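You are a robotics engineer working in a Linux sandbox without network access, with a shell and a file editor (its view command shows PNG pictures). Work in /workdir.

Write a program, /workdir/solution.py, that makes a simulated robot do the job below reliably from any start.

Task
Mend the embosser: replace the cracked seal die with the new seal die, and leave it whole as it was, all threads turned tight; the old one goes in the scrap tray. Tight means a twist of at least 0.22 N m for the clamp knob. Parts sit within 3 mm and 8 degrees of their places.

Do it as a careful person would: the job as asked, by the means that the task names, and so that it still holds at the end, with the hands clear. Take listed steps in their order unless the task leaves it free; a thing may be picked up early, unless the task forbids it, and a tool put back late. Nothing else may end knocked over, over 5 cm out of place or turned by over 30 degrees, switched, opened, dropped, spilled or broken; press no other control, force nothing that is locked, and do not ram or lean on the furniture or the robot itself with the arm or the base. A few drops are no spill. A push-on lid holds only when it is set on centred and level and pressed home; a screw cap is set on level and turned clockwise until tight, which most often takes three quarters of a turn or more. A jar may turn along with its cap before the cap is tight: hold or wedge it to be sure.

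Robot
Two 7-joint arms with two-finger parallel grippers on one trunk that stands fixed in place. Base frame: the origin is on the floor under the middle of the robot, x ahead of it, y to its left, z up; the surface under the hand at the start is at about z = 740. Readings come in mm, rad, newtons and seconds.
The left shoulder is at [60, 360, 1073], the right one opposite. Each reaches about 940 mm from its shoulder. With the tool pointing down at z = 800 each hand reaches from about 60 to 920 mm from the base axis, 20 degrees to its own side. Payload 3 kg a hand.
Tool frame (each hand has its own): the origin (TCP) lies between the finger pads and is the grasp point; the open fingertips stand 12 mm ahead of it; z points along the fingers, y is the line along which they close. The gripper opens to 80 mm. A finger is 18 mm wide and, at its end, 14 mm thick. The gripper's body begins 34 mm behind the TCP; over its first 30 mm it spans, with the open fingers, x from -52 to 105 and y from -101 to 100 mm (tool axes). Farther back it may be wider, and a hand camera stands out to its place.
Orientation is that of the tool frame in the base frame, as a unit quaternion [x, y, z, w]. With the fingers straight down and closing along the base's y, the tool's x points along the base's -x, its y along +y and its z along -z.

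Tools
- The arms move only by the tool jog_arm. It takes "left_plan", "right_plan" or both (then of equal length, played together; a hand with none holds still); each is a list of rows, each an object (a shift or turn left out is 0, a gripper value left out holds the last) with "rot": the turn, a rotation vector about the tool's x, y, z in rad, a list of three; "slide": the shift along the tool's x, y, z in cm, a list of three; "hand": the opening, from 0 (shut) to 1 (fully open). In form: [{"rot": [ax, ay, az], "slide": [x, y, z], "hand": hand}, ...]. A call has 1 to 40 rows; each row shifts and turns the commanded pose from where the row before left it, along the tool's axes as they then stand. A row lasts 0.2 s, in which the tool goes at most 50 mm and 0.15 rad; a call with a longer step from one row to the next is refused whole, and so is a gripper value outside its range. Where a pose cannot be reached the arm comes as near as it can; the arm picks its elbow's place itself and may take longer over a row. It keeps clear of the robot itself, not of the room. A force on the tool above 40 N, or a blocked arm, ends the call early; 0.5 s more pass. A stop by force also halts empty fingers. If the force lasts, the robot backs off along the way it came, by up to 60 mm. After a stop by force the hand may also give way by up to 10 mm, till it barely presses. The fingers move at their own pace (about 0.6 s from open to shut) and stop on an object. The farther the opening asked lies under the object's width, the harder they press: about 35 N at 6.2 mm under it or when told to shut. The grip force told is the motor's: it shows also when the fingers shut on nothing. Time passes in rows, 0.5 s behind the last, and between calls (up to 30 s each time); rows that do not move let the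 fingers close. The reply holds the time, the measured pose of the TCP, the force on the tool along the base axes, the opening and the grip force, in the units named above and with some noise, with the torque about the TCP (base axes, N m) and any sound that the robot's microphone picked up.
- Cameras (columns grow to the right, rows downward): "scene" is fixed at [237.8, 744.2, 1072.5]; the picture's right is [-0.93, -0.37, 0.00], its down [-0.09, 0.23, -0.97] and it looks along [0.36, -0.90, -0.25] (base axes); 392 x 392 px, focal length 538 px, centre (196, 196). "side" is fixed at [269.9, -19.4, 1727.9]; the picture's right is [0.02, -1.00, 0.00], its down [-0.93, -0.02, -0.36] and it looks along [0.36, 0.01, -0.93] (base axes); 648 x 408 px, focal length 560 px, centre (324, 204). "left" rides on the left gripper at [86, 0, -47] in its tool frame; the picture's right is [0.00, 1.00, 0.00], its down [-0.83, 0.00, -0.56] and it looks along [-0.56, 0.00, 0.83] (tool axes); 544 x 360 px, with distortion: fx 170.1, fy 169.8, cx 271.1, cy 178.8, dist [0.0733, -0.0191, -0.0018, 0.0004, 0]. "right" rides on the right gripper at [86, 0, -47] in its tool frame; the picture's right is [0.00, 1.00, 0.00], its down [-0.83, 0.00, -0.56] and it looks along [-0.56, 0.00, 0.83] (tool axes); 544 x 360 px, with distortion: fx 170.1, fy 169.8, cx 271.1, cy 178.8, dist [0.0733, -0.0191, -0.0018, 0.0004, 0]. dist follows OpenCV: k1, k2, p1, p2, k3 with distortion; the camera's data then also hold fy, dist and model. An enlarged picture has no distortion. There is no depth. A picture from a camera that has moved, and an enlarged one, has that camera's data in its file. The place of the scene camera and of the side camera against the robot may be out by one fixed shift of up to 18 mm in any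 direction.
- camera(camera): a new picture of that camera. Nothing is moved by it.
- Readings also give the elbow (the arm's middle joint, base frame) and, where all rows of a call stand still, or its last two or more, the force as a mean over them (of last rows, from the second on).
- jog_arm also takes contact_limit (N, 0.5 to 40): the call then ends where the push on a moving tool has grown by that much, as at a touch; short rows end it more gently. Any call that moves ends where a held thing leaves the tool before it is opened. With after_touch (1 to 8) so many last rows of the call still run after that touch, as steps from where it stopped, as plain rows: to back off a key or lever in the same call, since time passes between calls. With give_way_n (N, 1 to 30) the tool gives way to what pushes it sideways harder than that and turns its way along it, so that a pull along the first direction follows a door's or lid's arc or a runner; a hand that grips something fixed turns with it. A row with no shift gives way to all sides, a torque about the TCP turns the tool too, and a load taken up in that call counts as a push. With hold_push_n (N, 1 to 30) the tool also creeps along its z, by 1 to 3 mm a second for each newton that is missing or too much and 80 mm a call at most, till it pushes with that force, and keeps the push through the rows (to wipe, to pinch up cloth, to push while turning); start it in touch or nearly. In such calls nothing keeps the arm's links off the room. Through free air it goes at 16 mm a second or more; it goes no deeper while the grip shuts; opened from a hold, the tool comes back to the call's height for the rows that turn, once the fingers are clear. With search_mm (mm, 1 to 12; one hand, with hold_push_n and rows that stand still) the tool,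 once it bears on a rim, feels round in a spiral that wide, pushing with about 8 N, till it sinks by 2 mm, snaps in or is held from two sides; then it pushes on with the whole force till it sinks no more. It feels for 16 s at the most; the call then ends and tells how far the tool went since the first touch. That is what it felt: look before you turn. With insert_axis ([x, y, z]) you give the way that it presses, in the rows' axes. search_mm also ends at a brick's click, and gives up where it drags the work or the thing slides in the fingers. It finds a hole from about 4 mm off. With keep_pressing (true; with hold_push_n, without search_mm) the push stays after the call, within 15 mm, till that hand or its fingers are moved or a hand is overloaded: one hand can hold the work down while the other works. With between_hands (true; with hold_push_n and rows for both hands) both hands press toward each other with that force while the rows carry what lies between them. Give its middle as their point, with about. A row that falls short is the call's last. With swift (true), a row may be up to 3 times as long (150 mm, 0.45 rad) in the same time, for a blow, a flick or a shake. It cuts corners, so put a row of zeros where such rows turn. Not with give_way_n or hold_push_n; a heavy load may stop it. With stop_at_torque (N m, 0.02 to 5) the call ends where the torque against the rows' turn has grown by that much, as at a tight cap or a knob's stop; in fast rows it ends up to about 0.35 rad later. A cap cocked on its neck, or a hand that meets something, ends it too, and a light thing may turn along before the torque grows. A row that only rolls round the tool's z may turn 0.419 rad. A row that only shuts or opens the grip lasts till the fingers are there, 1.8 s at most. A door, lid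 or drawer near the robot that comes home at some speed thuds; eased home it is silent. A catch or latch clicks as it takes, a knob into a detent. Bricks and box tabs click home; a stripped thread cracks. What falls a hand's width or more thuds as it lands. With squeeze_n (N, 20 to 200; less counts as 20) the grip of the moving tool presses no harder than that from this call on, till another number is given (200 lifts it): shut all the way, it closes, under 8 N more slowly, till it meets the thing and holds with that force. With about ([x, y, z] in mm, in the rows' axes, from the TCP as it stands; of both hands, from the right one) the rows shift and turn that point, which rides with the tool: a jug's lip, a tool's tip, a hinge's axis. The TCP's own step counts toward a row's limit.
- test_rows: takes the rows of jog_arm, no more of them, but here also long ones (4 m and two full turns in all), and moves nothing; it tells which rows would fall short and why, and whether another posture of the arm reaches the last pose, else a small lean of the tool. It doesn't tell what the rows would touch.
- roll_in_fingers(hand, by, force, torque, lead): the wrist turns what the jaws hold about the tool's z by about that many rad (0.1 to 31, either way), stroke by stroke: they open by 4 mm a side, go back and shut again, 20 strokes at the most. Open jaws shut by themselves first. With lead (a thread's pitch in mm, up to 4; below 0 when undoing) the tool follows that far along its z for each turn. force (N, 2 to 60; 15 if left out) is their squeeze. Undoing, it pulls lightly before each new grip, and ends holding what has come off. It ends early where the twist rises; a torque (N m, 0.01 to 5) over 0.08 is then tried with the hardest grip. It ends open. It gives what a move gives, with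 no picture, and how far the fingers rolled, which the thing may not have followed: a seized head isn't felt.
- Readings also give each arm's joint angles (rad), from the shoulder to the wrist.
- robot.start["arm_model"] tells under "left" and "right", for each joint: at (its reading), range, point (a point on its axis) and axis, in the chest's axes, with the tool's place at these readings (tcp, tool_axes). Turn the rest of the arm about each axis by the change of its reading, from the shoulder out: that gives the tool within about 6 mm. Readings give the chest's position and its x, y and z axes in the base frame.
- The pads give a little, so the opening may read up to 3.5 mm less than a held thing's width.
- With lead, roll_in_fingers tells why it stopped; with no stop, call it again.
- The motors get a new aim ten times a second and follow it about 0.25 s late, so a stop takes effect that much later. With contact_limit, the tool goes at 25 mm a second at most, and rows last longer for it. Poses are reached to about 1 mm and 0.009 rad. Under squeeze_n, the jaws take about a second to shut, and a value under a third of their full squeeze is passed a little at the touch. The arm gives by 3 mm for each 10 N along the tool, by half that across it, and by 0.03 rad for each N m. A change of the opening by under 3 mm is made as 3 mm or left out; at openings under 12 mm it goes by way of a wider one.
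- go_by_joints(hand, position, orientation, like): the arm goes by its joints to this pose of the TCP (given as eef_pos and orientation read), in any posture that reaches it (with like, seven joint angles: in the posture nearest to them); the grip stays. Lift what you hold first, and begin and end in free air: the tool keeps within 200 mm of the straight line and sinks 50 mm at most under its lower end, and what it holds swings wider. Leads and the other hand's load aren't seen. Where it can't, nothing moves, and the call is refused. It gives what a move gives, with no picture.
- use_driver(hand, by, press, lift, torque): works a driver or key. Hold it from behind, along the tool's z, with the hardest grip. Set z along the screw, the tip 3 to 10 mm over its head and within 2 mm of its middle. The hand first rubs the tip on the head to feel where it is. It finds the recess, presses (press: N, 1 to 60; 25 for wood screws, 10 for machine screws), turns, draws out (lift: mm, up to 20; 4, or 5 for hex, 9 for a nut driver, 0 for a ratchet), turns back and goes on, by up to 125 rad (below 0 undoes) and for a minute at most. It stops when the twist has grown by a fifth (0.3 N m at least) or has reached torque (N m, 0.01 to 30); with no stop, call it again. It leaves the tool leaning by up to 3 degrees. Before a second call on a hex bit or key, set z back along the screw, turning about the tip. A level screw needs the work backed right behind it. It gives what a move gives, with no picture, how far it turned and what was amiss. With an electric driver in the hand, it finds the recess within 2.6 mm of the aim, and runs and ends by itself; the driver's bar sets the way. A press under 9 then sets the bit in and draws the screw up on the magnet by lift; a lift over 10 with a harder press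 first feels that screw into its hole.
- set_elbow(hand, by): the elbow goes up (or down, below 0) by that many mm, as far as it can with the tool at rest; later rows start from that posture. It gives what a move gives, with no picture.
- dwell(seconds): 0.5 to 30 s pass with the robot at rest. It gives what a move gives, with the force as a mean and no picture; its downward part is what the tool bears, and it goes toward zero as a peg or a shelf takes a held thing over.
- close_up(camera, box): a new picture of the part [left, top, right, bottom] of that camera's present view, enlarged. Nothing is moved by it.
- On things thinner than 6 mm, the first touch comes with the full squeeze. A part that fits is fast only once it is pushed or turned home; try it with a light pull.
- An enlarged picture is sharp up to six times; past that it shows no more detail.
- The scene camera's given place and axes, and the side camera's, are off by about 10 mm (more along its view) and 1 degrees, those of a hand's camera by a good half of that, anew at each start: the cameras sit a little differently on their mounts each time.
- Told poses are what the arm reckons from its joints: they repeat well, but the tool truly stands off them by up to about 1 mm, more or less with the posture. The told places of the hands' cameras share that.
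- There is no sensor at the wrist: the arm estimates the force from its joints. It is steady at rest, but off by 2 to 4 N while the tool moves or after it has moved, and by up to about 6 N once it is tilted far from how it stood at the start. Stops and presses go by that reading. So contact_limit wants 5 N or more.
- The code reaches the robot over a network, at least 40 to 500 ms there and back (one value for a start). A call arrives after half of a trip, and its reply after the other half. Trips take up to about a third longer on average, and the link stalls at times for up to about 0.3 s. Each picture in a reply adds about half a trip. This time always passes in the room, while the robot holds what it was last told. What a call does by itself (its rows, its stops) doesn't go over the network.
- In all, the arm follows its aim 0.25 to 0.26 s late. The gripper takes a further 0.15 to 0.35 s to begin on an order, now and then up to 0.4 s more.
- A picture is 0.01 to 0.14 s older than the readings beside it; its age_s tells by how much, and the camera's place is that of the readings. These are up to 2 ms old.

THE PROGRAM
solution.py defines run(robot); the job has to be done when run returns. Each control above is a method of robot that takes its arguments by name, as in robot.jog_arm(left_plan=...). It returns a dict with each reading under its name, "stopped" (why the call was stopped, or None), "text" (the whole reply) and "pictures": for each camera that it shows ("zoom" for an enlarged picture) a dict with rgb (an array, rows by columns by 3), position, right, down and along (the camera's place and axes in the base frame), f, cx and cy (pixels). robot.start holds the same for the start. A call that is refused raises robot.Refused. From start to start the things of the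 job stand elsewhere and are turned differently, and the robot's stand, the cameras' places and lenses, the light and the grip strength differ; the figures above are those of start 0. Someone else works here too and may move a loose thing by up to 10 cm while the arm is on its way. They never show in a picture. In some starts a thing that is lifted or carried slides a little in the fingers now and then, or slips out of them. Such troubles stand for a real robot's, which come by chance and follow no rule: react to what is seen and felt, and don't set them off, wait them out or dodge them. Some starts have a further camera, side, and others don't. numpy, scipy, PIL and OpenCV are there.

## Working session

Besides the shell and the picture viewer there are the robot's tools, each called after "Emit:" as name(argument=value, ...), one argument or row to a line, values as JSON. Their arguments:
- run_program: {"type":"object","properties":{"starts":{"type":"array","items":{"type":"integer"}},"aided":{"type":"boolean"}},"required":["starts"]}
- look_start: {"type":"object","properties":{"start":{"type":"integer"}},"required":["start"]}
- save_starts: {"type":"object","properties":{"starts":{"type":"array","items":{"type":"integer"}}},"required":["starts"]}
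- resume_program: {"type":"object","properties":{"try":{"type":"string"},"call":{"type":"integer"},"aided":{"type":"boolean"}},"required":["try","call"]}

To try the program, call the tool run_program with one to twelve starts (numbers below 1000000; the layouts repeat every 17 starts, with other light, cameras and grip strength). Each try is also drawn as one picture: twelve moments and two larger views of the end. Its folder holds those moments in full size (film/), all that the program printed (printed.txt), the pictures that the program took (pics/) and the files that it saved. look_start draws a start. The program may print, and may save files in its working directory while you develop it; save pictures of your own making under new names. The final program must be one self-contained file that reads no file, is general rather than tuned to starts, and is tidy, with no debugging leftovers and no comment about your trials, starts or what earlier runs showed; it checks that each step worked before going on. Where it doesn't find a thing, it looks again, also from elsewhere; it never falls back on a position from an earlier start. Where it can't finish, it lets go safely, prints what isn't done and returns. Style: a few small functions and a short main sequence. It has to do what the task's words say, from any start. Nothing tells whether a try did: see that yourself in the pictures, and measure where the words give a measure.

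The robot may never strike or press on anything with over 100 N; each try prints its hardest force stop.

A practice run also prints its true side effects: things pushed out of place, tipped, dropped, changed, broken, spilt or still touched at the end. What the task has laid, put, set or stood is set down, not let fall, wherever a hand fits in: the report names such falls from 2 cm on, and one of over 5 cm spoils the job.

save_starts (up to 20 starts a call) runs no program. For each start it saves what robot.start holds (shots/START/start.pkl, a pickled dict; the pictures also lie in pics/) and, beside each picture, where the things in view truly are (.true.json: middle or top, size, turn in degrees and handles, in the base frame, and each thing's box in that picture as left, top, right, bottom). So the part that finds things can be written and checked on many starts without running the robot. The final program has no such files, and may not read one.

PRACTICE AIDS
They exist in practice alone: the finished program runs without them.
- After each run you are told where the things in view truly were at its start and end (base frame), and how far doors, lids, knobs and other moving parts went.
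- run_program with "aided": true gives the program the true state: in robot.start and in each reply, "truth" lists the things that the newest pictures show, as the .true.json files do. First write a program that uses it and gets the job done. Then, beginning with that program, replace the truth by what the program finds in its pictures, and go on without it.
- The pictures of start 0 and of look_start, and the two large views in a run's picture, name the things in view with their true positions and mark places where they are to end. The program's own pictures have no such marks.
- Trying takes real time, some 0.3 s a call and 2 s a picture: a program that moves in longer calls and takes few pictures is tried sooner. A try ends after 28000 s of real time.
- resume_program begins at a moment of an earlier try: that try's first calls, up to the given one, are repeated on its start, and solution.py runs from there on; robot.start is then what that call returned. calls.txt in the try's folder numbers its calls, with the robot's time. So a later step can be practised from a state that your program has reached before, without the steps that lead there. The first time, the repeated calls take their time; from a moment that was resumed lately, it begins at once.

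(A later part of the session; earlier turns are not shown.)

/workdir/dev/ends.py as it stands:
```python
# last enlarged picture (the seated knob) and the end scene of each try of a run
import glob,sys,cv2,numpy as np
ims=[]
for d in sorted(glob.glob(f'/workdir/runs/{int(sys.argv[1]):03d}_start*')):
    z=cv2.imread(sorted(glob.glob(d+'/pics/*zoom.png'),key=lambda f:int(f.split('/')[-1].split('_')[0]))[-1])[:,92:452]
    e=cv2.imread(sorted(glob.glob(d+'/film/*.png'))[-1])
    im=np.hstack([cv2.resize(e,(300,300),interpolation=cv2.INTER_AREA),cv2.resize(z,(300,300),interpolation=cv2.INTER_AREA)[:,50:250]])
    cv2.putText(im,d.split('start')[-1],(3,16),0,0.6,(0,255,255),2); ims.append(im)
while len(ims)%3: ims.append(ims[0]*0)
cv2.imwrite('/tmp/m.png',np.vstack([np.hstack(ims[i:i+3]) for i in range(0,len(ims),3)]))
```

View /workdir/runs/059_start205/film.png

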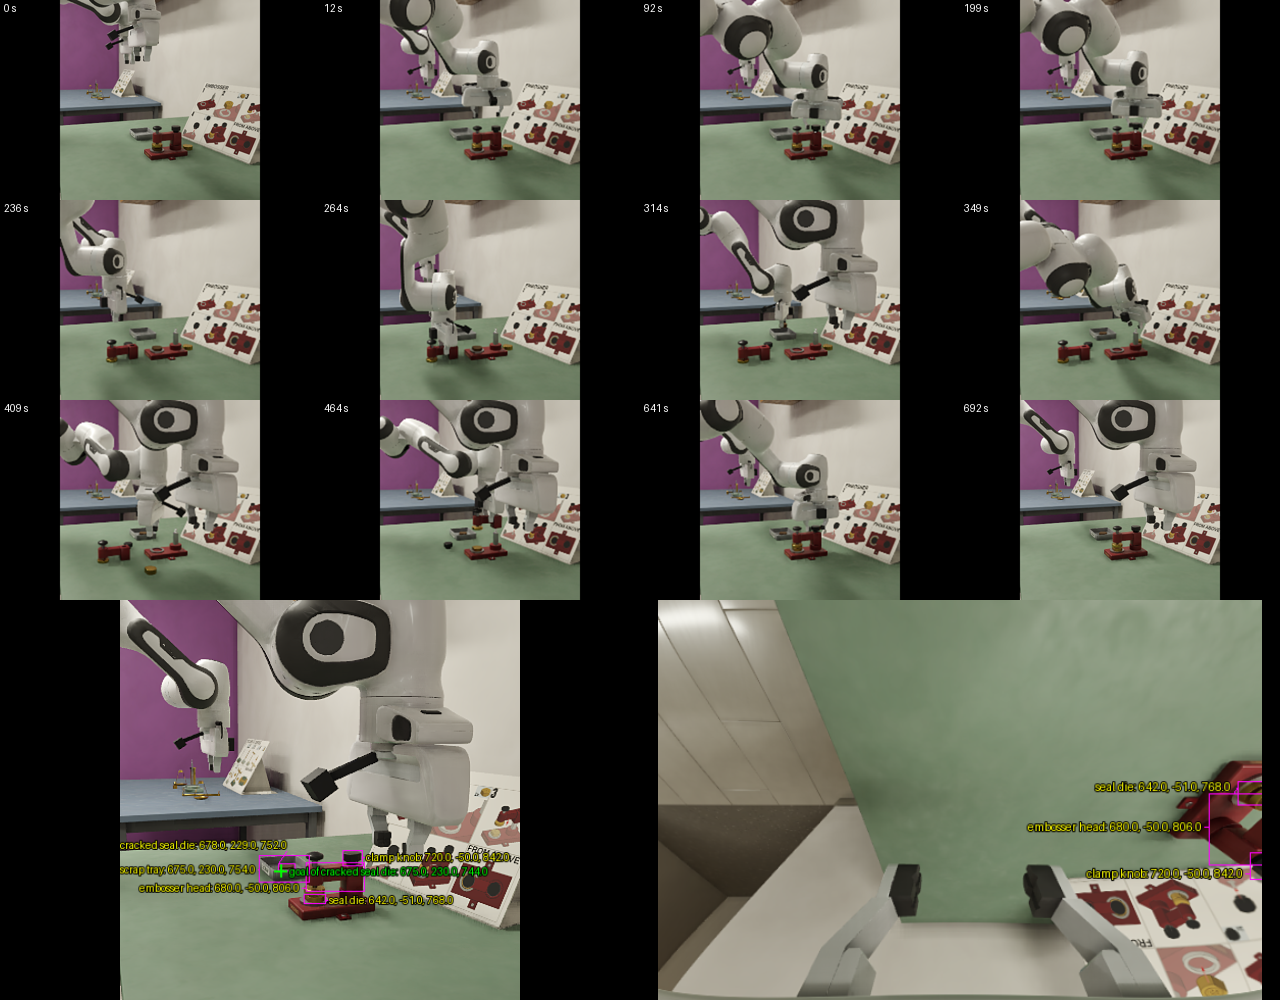

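View /tmp/m.png

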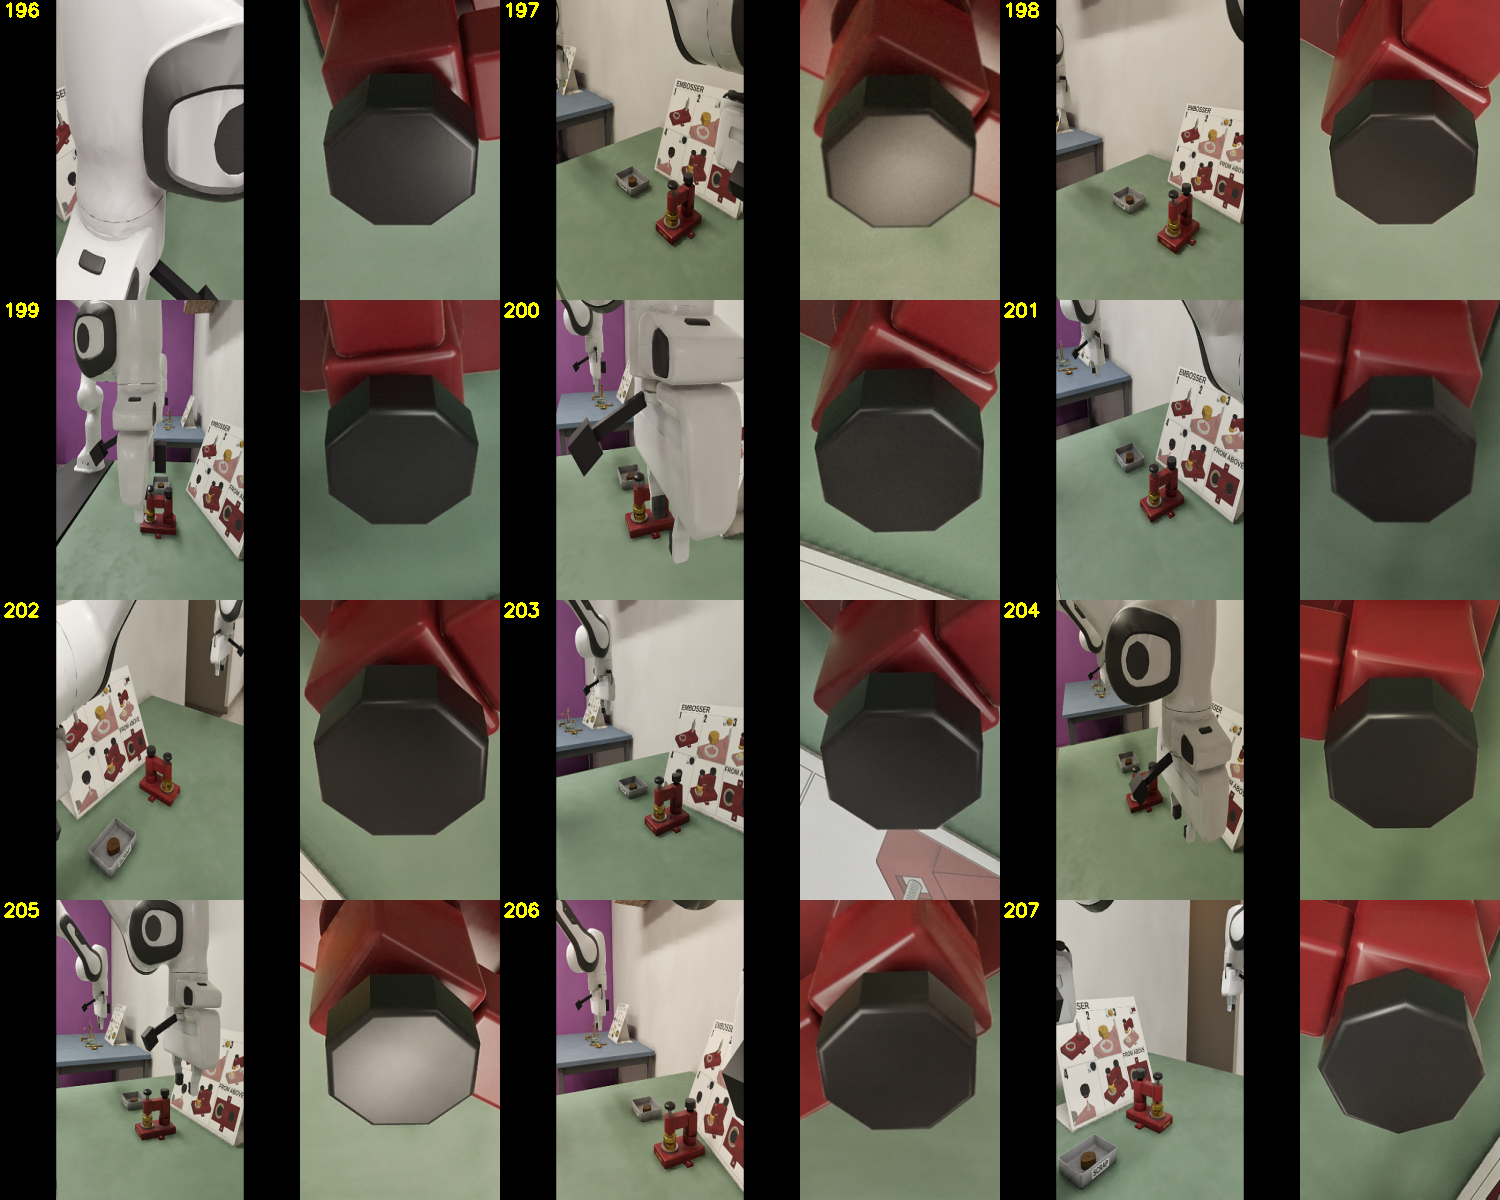

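Emit:
run_program(
  starts=[208,209,210,211,212,213,214,215,216,217,218,219],
)

```text
start 208: the program ran to its end; ended at 567 s after 154 calls; force stops 0; side effects: none; picture: runs/060_start208/film.png
truly, at the start (base frame, mm): seal die middle [690.0, -242.0, 748.0], turned 44.0 degrees; embosser head middle [630.0, -150.0, 806.0], turned -90.0 degrees; clamp knob middle [670.0, -150.0, 842.0], turned -90.0 degrees; cracked seal die middle [592.0, -150.0, 768.0], turned -90.0 degrees; scrap tray top [625.0, 130.0, 744.0], turned -90.0 degrees; scrap tray middle [625.0, 130.0, 754.0], turned -90.0 degrees; embosser plunger middle [590.0, -150.0, 815.0], slid to -0.0 (shut 0.0, open 4.0)
truly, at the end (base frame, mm): seal die middle [592.0, -151.0, 768.0], turned -91.0 degrees; embosser head middle [630.0, -151.0, 806.0], turned -90.0 degrees; clamp knob middle [670.0, -150.0, 842.0], turned 58.0 degrees; cracked seal die middle [627.0, 129.0, 752.0], turned -120.0 degrees; scrap tray top [625.0, 130.0, 744.0], turned -90.0 degrees; embosser plunger middle [590.0, -150.0, 815.0], slid to -0.0 (shut 0.0, open 4.0); scrap tray middle [625.0, 130.0, 754.0], turned -90.0 degrees
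truly, parts that move: embosser plunger slides from 0 (shut) to 4 (open) mm: -0 at the start, -0 to -0 on the way, -0 at the end
Trying again: the new die slipped out of the fingers
The embosser is mended.

start 209: the program ran to its end; ended at 613 s after 148 calls; force stops 0; side effects: none; picture: runs/060_start209/film.png
truly, at the start (base frame, mm): seal die middle [669.0, 90.0, 748.0], turned -71.0 degrees; embosser head middle [680.0, -50.0, 806.0], turned -90.0 degrees; clamp knob middle [720.0, -50.0, 842.0], turned -90.0 degrees; cracked seal die middle [642.0, -50.0, 768.0], turned -90.0 degrees; scrap tray top [675.0, 230.0, 744.0], turned -90.0 degrees; embosser plunger middle [640.0, -50.0, 815.0], slid to -0.0 (shut 0.0, open 4.0); scrap tray middle [675.0, 230.0, 754.0], turned -90.0 degrees
truly, at the end (base frame, mm): seal die middle [642.0, -50.0, 768.0], turned -90.0 degrees; embosser head middle [680.0, -50.0, 806.0], turned -90.0 degrees; clamp knob middle [720.0, -50.0, 842.0], turned -169.0 degrees; cracked seal die middle [673.0, 230.0, 752.0], turned 120.0 degrees; scrap tray top [675.0, 230.0, 744.0], turned -90.0 degrees; scrap tray middle [675.0, 230.0, 754.0], turned -90.0 degrees
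truly, parts that move: embosser plunger slides from 0 (shut) to 4 (open) mm: -0 at the start, -0 to -0 on the way, -0 at the end
The embosser is mended.

start 210: the program ran to its end; ended at 617 s after 148 calls; force stops 0; side effects: none; picture: runs/060_start210/film.png
truly, at the start (base frame, mm): seal die middle [713.0, -168.0, 748.0], turned -12.0 degrees; embosser head middle [730.0, -50.0, 806.0], turned -90.0 degrees; clamp knob middle [770.0, -50.0, 842.0], turned -90.0 degrees; cracked seal die middle [692.0, -50.0, 768.0], turned -90.0 degrees; scrap tray top [725.0, 230.0, 744.0], turned -90.0 degrees; scrap tray middle [725.0, 230.0, 754.0], turned -90.0 degrees; embosser plunger middle [690.0, -50.0, 815.0], slid to -0.0 (shut 0.0, open 4.0)
truly, at the end (base frame, mm): seal die middle [693.0, -51.0, 768.0], turned -90.0 degrees; embosser head middle [730.0, -50.0, 806.0], turned -91.0 degrees; clamp knob middle [770.0, -50.0, 842.0], turned 103.0 degrees; cracked seal die middle [728.0, 228.0, 752.0], turned -120.0 degrees; scrap tray top [725.0, 230.0, 744.0], turned -90.0 degrees; scrap tray middle [725.0, 230.0, 754.0], turned -90.0 degrees
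truly, parts that move: embosser plunger slides from 0 (shut) to 4 (open) mm: -0 at the start, -0 to -0 on the way, -0 at the end
The embosser is mended.

start 211: the program ran to its end; ended at 609 s after 146 calls; force stops 0; side effects: none; picture: runs/060_start211/film.png
truly, at the start (base frame, mm): seal die middle [766.0, -253.0, 748.0], turned 53.0 degrees; embosser head middle [730.0, -50.0, 806.0], turned -90.0 degrees; clamp knob middle [770.0, -50.0, 842.0], turned -90.0 degrees; cracked seal die middle [692.0, -50.0, 768.0], turned -90.0 degrees; scrap tray top [725.0, 230.0, 744.0], turned -90.0 degrees; scrap tray middle [725.0, 230.0, 754.0], turned -90.0 degrees; embosser plunger middle [690.0, -50.0, 815.0], slid to -0.0 (shut 0.0, open 4.0)
truly, at the end (base frame, mm): seal die middle [693.0, -50.0, 768.0], turned -91.0 degrees; embosser head middle [730.0, -50.0, 806.0], turned -90.0 degrees; clamp knob middle [770.0, -50.0, 842.0], turned -169.0 degrees; cracked seal die middle [728.0, 231.0, 752.0], turned -60.0 degrees; scrap tray top [725.0, 230.0, 744.0], turned -90.0 degrees; scrap tray middle [725.0, 230.0, 754.0], turned -90.0 degrees
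truly, parts that move: embosser plunger slides from 0 (shut) to 4 (open) mm: -0 at the start, -0 to -0 on the way, -0 at the end
The embosser is mended.

start 212: the program ran to its end; ended at 630 s after 158 calls; force stops 0; side effects: none; picture: runs/060_start212/film.png
truly, at the start (base frame, mm): seal die middle [588.0, -165.0, 748.0], turned -10.0 degrees; embosser head middle [580.0, -50.0, 806.0], turned -90.0 degrees; clamp knob middle [620.0, -50.0, 842.0], turned -90.0 degrees; cracked seal die middle [542.0, -50.0, 768.0], turned -90.0 degrees; scrap tray top [575.0, 230.0, 744.0], turned -90.0 degrees; embosser plunger middle [540.0, -50.0, 815.0], slid to -0.0 (shut 0.0, open 4.0); scrap tray middle [575.0, 230.0, 754.0], turned -90.0 degrees
truly, at the end (base frame, mm): seal die middle [542.0, -51.0, 768.0], turned -91.0 degrees; embosser head middle [580.0, -50.0, 806.0], turned -90.0 degrees; clamp knob middle [620.0, -50.0, 842.0], turned -125.0 degrees; cracked seal die middle [578.0, 228.0, 752.0], turned -120.0 degrees; scrap tray top [575.0, 230.0, 744.0], turned -90.0 degrees; scrap tray middle [575.0, 230.0, 754.0], turned -90.0 degrees
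truly, parts that move: embosser plunger slides from 0 (shut) to 4 (open) mm: -0 at the start, -0 to -0 on the way, -0 at the end
Trying again: the knob has been moved
The embosser is mended.

start 213: the program ran to its end; ended at 661 s after 169 calls; force stops 0; side effects: none; picture: runs/060_start213/film.png
truly, at the start (base frame, mm): seal die middle [704.0, -256.0, 748.0], turned 119.0 degrees; embosser head middle [730.0, -100.0, 806.0], turned -90.0 degrees; clamp knob middle [770.0, -100.0, 842.0], turned -90.0 degrees; cracked seal die middle [692.0, -100.0, 768.0], turned -90.0 degrees; scrap tray top [725.0, 180.0, 744.0], turned -90.0 degrees; scrap tray middle [725.0, 180.0, 754.0], turned -90.0 degrees; embosser plunger middle [690.0, -100.0, 815.0], slid to -0.0 (shut 0.0, open 4.0)
truly, at the end (base frame, mm): seal die middle [692.0, -101.0, 768.0], turned -91.0 degrees; embosser head middle [730.0, -100.0, 806.0], turned -90.0 degrees; clamp knob middle [770.0, -100.0, 842.0], turned 147.0 degrees; cracked seal die middle [728.0, 180.0, 752.0], turned -120.0 degrees; scrap tray top [725.0, 180.0, 744.0], turned -90.0 degrees; scrap tray middle [725.0, 180.0, 754.0], turned -90.0 degrees
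truly, parts that move: embosser plunger slides from 0 (shut) to 4 (open) mm: -0 at the start, -0 to -0 on the way, -0 at the end
Trying again: the knob slipped out of the fingers
The embosser is mended.

start 214: the program ran to its end; ended at 615 s after 170 calls; force stops 0; side effects: none; picture: runs/060_start214/film.png
truly, at the start (base frame, mm): seal die middle [600.0, -131.0, 748.0], turned 179.0 degrees; embosser head middle [730.0, -150.0, 806.0], turned -90.0 degrees; clamp knob middle [770.0, -150.0, 842.0], turned -90.0 degrees; cracked seal die middle [692.0, -150.0, 768.0], turned -90.0 degrees; scrap tray top [725.0, 130.0, 744.0], turned -90.0 degrees; scrap tray middle [725.0, 130.0, 754.0], turned -90.0 degrees; embosser plunger middle [690.0, -150.0, 815.0], slid to -0.0 (shut 0.0, open 4.0)
truly, at the end (base frame, mm): seal die middle [692.0, -151.0, 768.0], turned -89.0 degrees; embosser head middle [730.0, -150.0, 806.0], turned -90.0 degrees; clamp knob middle [770.0, -150.0, 842.0], turned 146.0 degrees; cracked seal die middle [727.0, 128.0, 752.0], turned -120.0 degrees; scrap tray top [725.0, 130.0, 744.0], turned -90.0 degrees; embosser plunger middle [690.0, -150.0, 815.0], slid to -0.0 (shut 0.0, open 4.0)
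truly, parts that move: embosser plunger slides from 0 (shut) to 4 (open) mm: -0 at the start, -0 to -0 on the way, -0 at the end
The embosser is mended.

start 215: the program ran to its end; ended at 620 s after 148 calls; force stops 0; side effects: none; picture: runs/060_start215/film.png
truly, at the start (base frame, mm): seal die middle [751.0, 44.0, 748.0], turned -135.0 degrees; embosser head middle [730.0, -100.0, 806.0], turned -90.0 degrees; clamp knob middle [770.0, -100.0, 842.0], turned -90.0 degrees; cracked seal die middle [692.0, -100.0, 768.0], turned -90.0 degrees; scrap tray top [725.0, 180.0, 744.0], turned -90.0 degrees; scrap tray middle [725.0, 180.0, 754.0], turned -90.0 degrees; embosser plunger middle [690.0, -100.0, 815.0], slid to -0.0 (shut 0.0, open 4.0)
truly, at the end (base frame, mm): seal die middle [692.0, -100.0, 768.0], turned -90.0 degrees; embosser head middle [730.0, -100.0, 806.0], turned -90.0 degrees; clamp knob middle [770.0, -100.0, 842.0], turned -13.0 degrees; cracked seal die middle [728.0, 179.0, 752.0], turned -120.0 degrees; scrap tray top [725.0, 180.0, 744.0], turned -90.0 degrees; scrap tray middle [725.0, 180.0, 754.0], turned -90.0 degrees
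truly, parts that move: embosser plunger slides from 0 (shut) to 4 (open) mm: -0 at the start, -0 to -0 on the way, -0 at the end
The embosser is mended.

start 216: the program ran to its end; ended at 625 s after 167 calls; force stops 0; side effects: none; picture: runs/060_start216/film.png
truly, at the start (base frame, mm): seal die middle [440.0, -74.0, 748.0], turned -60.0 degrees; embosser head middle [580.0, -150.0, 806.0], turned -90.0 degrees; clamp knob middle [620.0, -150.0, 842.0], turned -90.0 degrees; cracked seal die middle [542.0, -150.0, 768.0], turned -90.0 degrees; scrap tray top [575.0, 130.0, 744.0], turned -90.0 degrees; embosser plunger middle [540.0, -150.0, 815.0], slid to -0.0 (shut 0.0, open 4.0); scrap tray middle [575.0, 130.0, 754.0], turned -90.0 degrees
truly, at the end (base frame, mm): seal die middle [542.0, -150.0, 768.0], turned -88.0 degrees; embosser head middle [580.0, -150.0, 806.0], turned -90.0 degrees; clamp knob middle [620.0, -150.0, 842.0], turned -99.0 degrees; cracked seal die middle [573.0, 130.0, 752.0], turned 121.0 degrees; scrap tray top [575.0, 130.0, 744.0], turned -90.0 degrees; embosser plunger middle [540.0, -150.0, 815.0], slid to -0.0 (shut 0.0, open 4.0); scrap tray middle [575.0, 130.0, 754.0], turned -90.0 degrees
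truly, parts that move: embosser plunger slides from 0 (shut) to 4 (open) mm: -0 at the start, -0 to -0 on the way, -0 at the end
Trying again: the new die slipped out of the fingers
Trying again: the head slipped out of the fingers
The embosser is mended.

start 217: the program ran to its end; ended at 623 s after 148 calls; force stops 0; side effects: none; picture: runs/060_start217/film.png
truly, at the start (base frame, mm): seal die middle [722.0, -228.0, 748.0], turned 6.0 degrees; embosser head middle [680.0, -50.0, 806.0], turned -90.0 degrees; clamp knob middle [720.0, -50.0, 842.0], turned -90.0 degrees; cracked seal die middle [642.0, -50.0, 768.0], turned -90.0 degrees; scrap tray top [675.0, 230.0, 744.0], turned -90.0 degrees; embosser plunger middle [640.0, -50.0, 815.0], slid to -0.0 (shut 0.0, open 4.0); scrap tray middle [675.0, 230.0, 754.0], turned -90.0 degrees
truly, at the end (base frame, mm): seal die middle [642.0, -51.0, 768.0], turned -92.0 degrees; embosser head middle [680.0, -50.0, 806.0], turned -91.0 degrees; clamp knob middle [720.0, -50.0, 842.0], turned 101.0 degrees; cracked seal die middle [678.0, 231.0, 752.0], turned -61.0 degrees; scrap tray top [675.0, 230.0, 744.0], turned -90.0 degrees; scrap tray middle [675.0, 230.0, 754.0], turned -90.0 degrees
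truly, parts that move: embosser plunger slides from 0 (shut) to 4 (open) mm: -0 at the start, -0 to -0 on the way, -0 at the end
The embosser is mended.

start 218: the program ran to its end; ended at 603 s after 147 calls; force stops 0; side effects: none; picture: runs/060_start218/film.png
truly, at the start (base frame, mm): seal die middle [517.0, -133.0, 748.0], turned 104.0 degrees; embosser head middle [630.0, 0.0, 806.0], turned -90.0 degrees; clamp knob middle [670.0, 0.0, 842.0], turned -90.0 degrees; cracked seal die middle [592.0, 0.0, 768.0], turned -90.0 degrees; scrap tray top [625.0, 280.0, 744.0], turned -90.0 degrees; embosser plunger middle [590.0, 0.0, 815.0], slid to -0.0 (shut 0.0, open 4.0); scrap tray middle [625.0, 280.0, 754.0], turned -90.0 degrees; leaflet middle [859.0, 22.0, 873.0], turned -81.0 degrees
truly, at the end (base frame, mm): seal die middle [593.0, 0.0, 768.0], turned -91.0 degrees; embosser head middle [630.0, 0.0, 806.0], turned -90.0 degrees; clamp knob middle [670.0, 0.0, 842.0], turned 55.0 degrees; cracked seal die middle [623.0, 279.0, 752.0], turned 121.0 degrees; scrap tray top [625.0, 280.0, 744.0], turned -90.0 degrees; scrap tray middle [625.0, 280.0, 754.0], turned -90.0 degrees
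truly, parts that move: embosser plunger slides from 0 (shut) to 4 (open) mm: -0 at the start, -0 to -0 on the way, -0 at the end
The embosser is mended.

start 219: the program ran to its end; ended at 713 s after 213 calls; force stops 0; side effects: none; picture: runs/060_start219/film.png
truly, at the start (base frame, mm): seal die middle [729.0, -302.0, 748.0], turned -66.0 degrees; embosser head middle [630.0, -50.0, 806.0], turned -90.0 degrees; clamp knob middle [670.0, -50.0, 842.0], turned -90.0 degrees; cracked seal die middle [592.0, -50.0, 768.0], turned -90.0 degrees; scrap tray top [625.0, 230.0, 744.0], turned -90.0 degrees; scrap tray middle [625.0, 230.0, 754.0], turned -90.0 degrees; embosser plunger middle [590.0, -50.0, 815.0], slid to -0.0 (shut 0.0, open 4.0); leaflet middle [882.0, 14.0, 873.0], turned -96.0 degrees
truly, at the end (base frame, mm): seal die middle [593.0, -50.0, 768.0], turned -90.0 degrees; embosser head middle [630.0, -50.0, 806.0], turned -90.0 degrees; clamp knob middle [670.0, -50.0, 842.0], turned -34.0 degrees; cracked seal die middle [624.0, 227.0, 752.0], turned 119.0 degrees; scrap tray top [625.0, 230.0, 744.0], turned -90.0 degrees; scrap tray middle [625.0, 230.0, 754.0], turned -90.0 degrees
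truly, parts that move: embosser plunger slides from 0 (shut) to 4 (open) mm: -0 at the start, -0 to -0 on the way, -0 at the end
Trying again: the head slipped out of the fingers
Trying again: the knob slipped out of the fingers
The embosser is mended.
```

```bash
cd /workdir && cmp solution.py dev/final_059.py && cmp solution.py runs/060_start219/solution.py && python3 dev/ends.py 060 && cp /tmp/m.png /tmp/ends060.png && python3 - <<'E'
# the last enlarged pictures of the tries in which the new die slipped: is its seal up in the seat?
import glob,cv2,numpy as np
rows=[]
for d in ['059_start201','059_start205','060_start208','060_start216']:
    fs=sorted(glob.glob(f'/workdir/runs/{d}/pics/*zoom.png'),key=lambda f:int(f.split('/')[-1].split('_')[0]))[-18:-6]
    ims=[]
    for f in fs:
        im=cv2.resize(cv2.imread(f)[:,92:452],(250,250),interpolation=cv2.INTER_AREA)
        cv2.putText(im,d[-3:]+' '+f.split('/')[-1][:3],(3,16),0,0.55,(0,255,255),2); ims.append(im)
    rows+= [np.hstack(ims[:6]),np.hstack(ims[6:])]
cv2.imwrite('/tmp/dies.png',np.vstack(rows))
E
```

```text
(no output)
```

View /tmp/ends060.png

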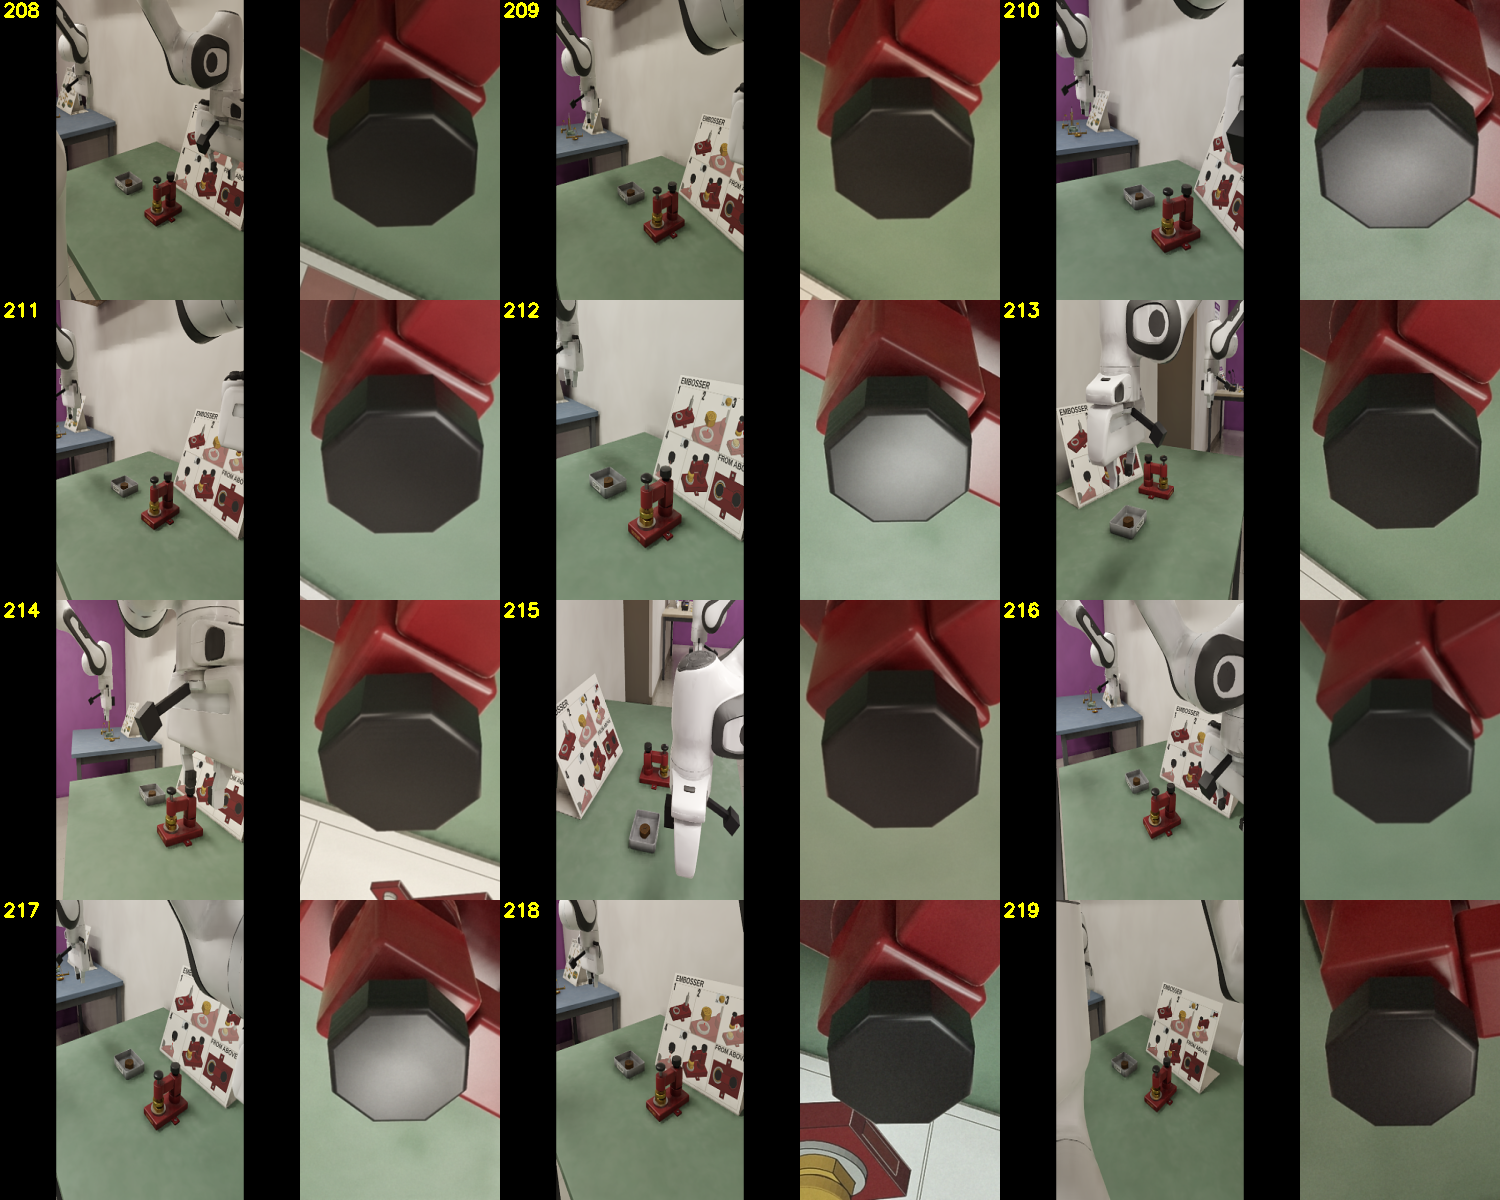

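View /tmp/dies.png

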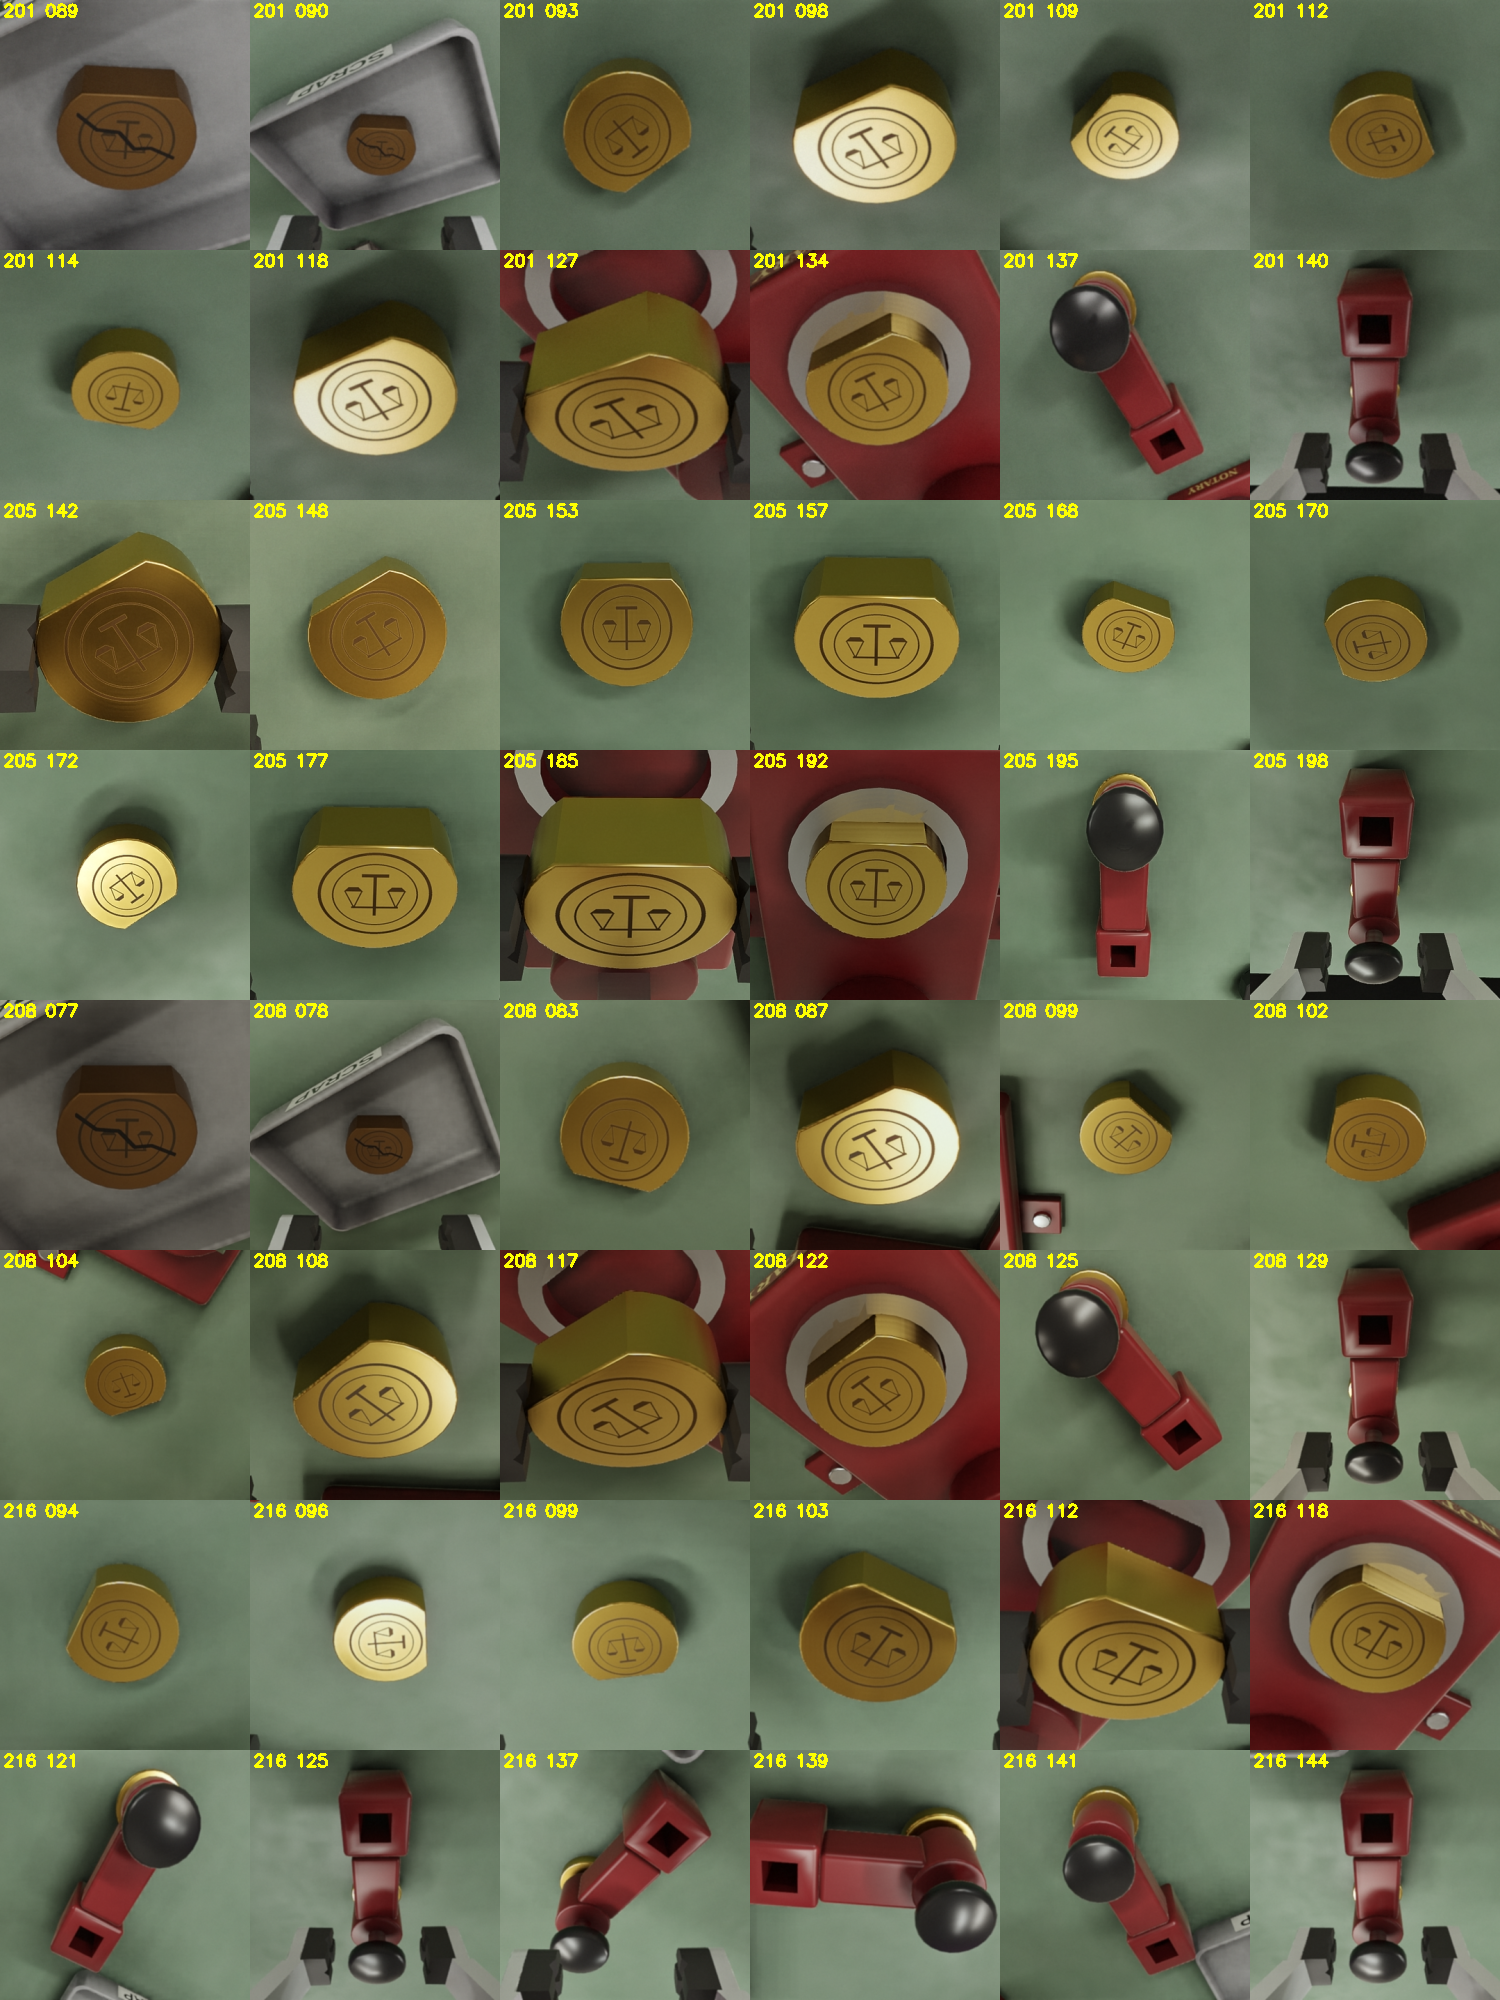

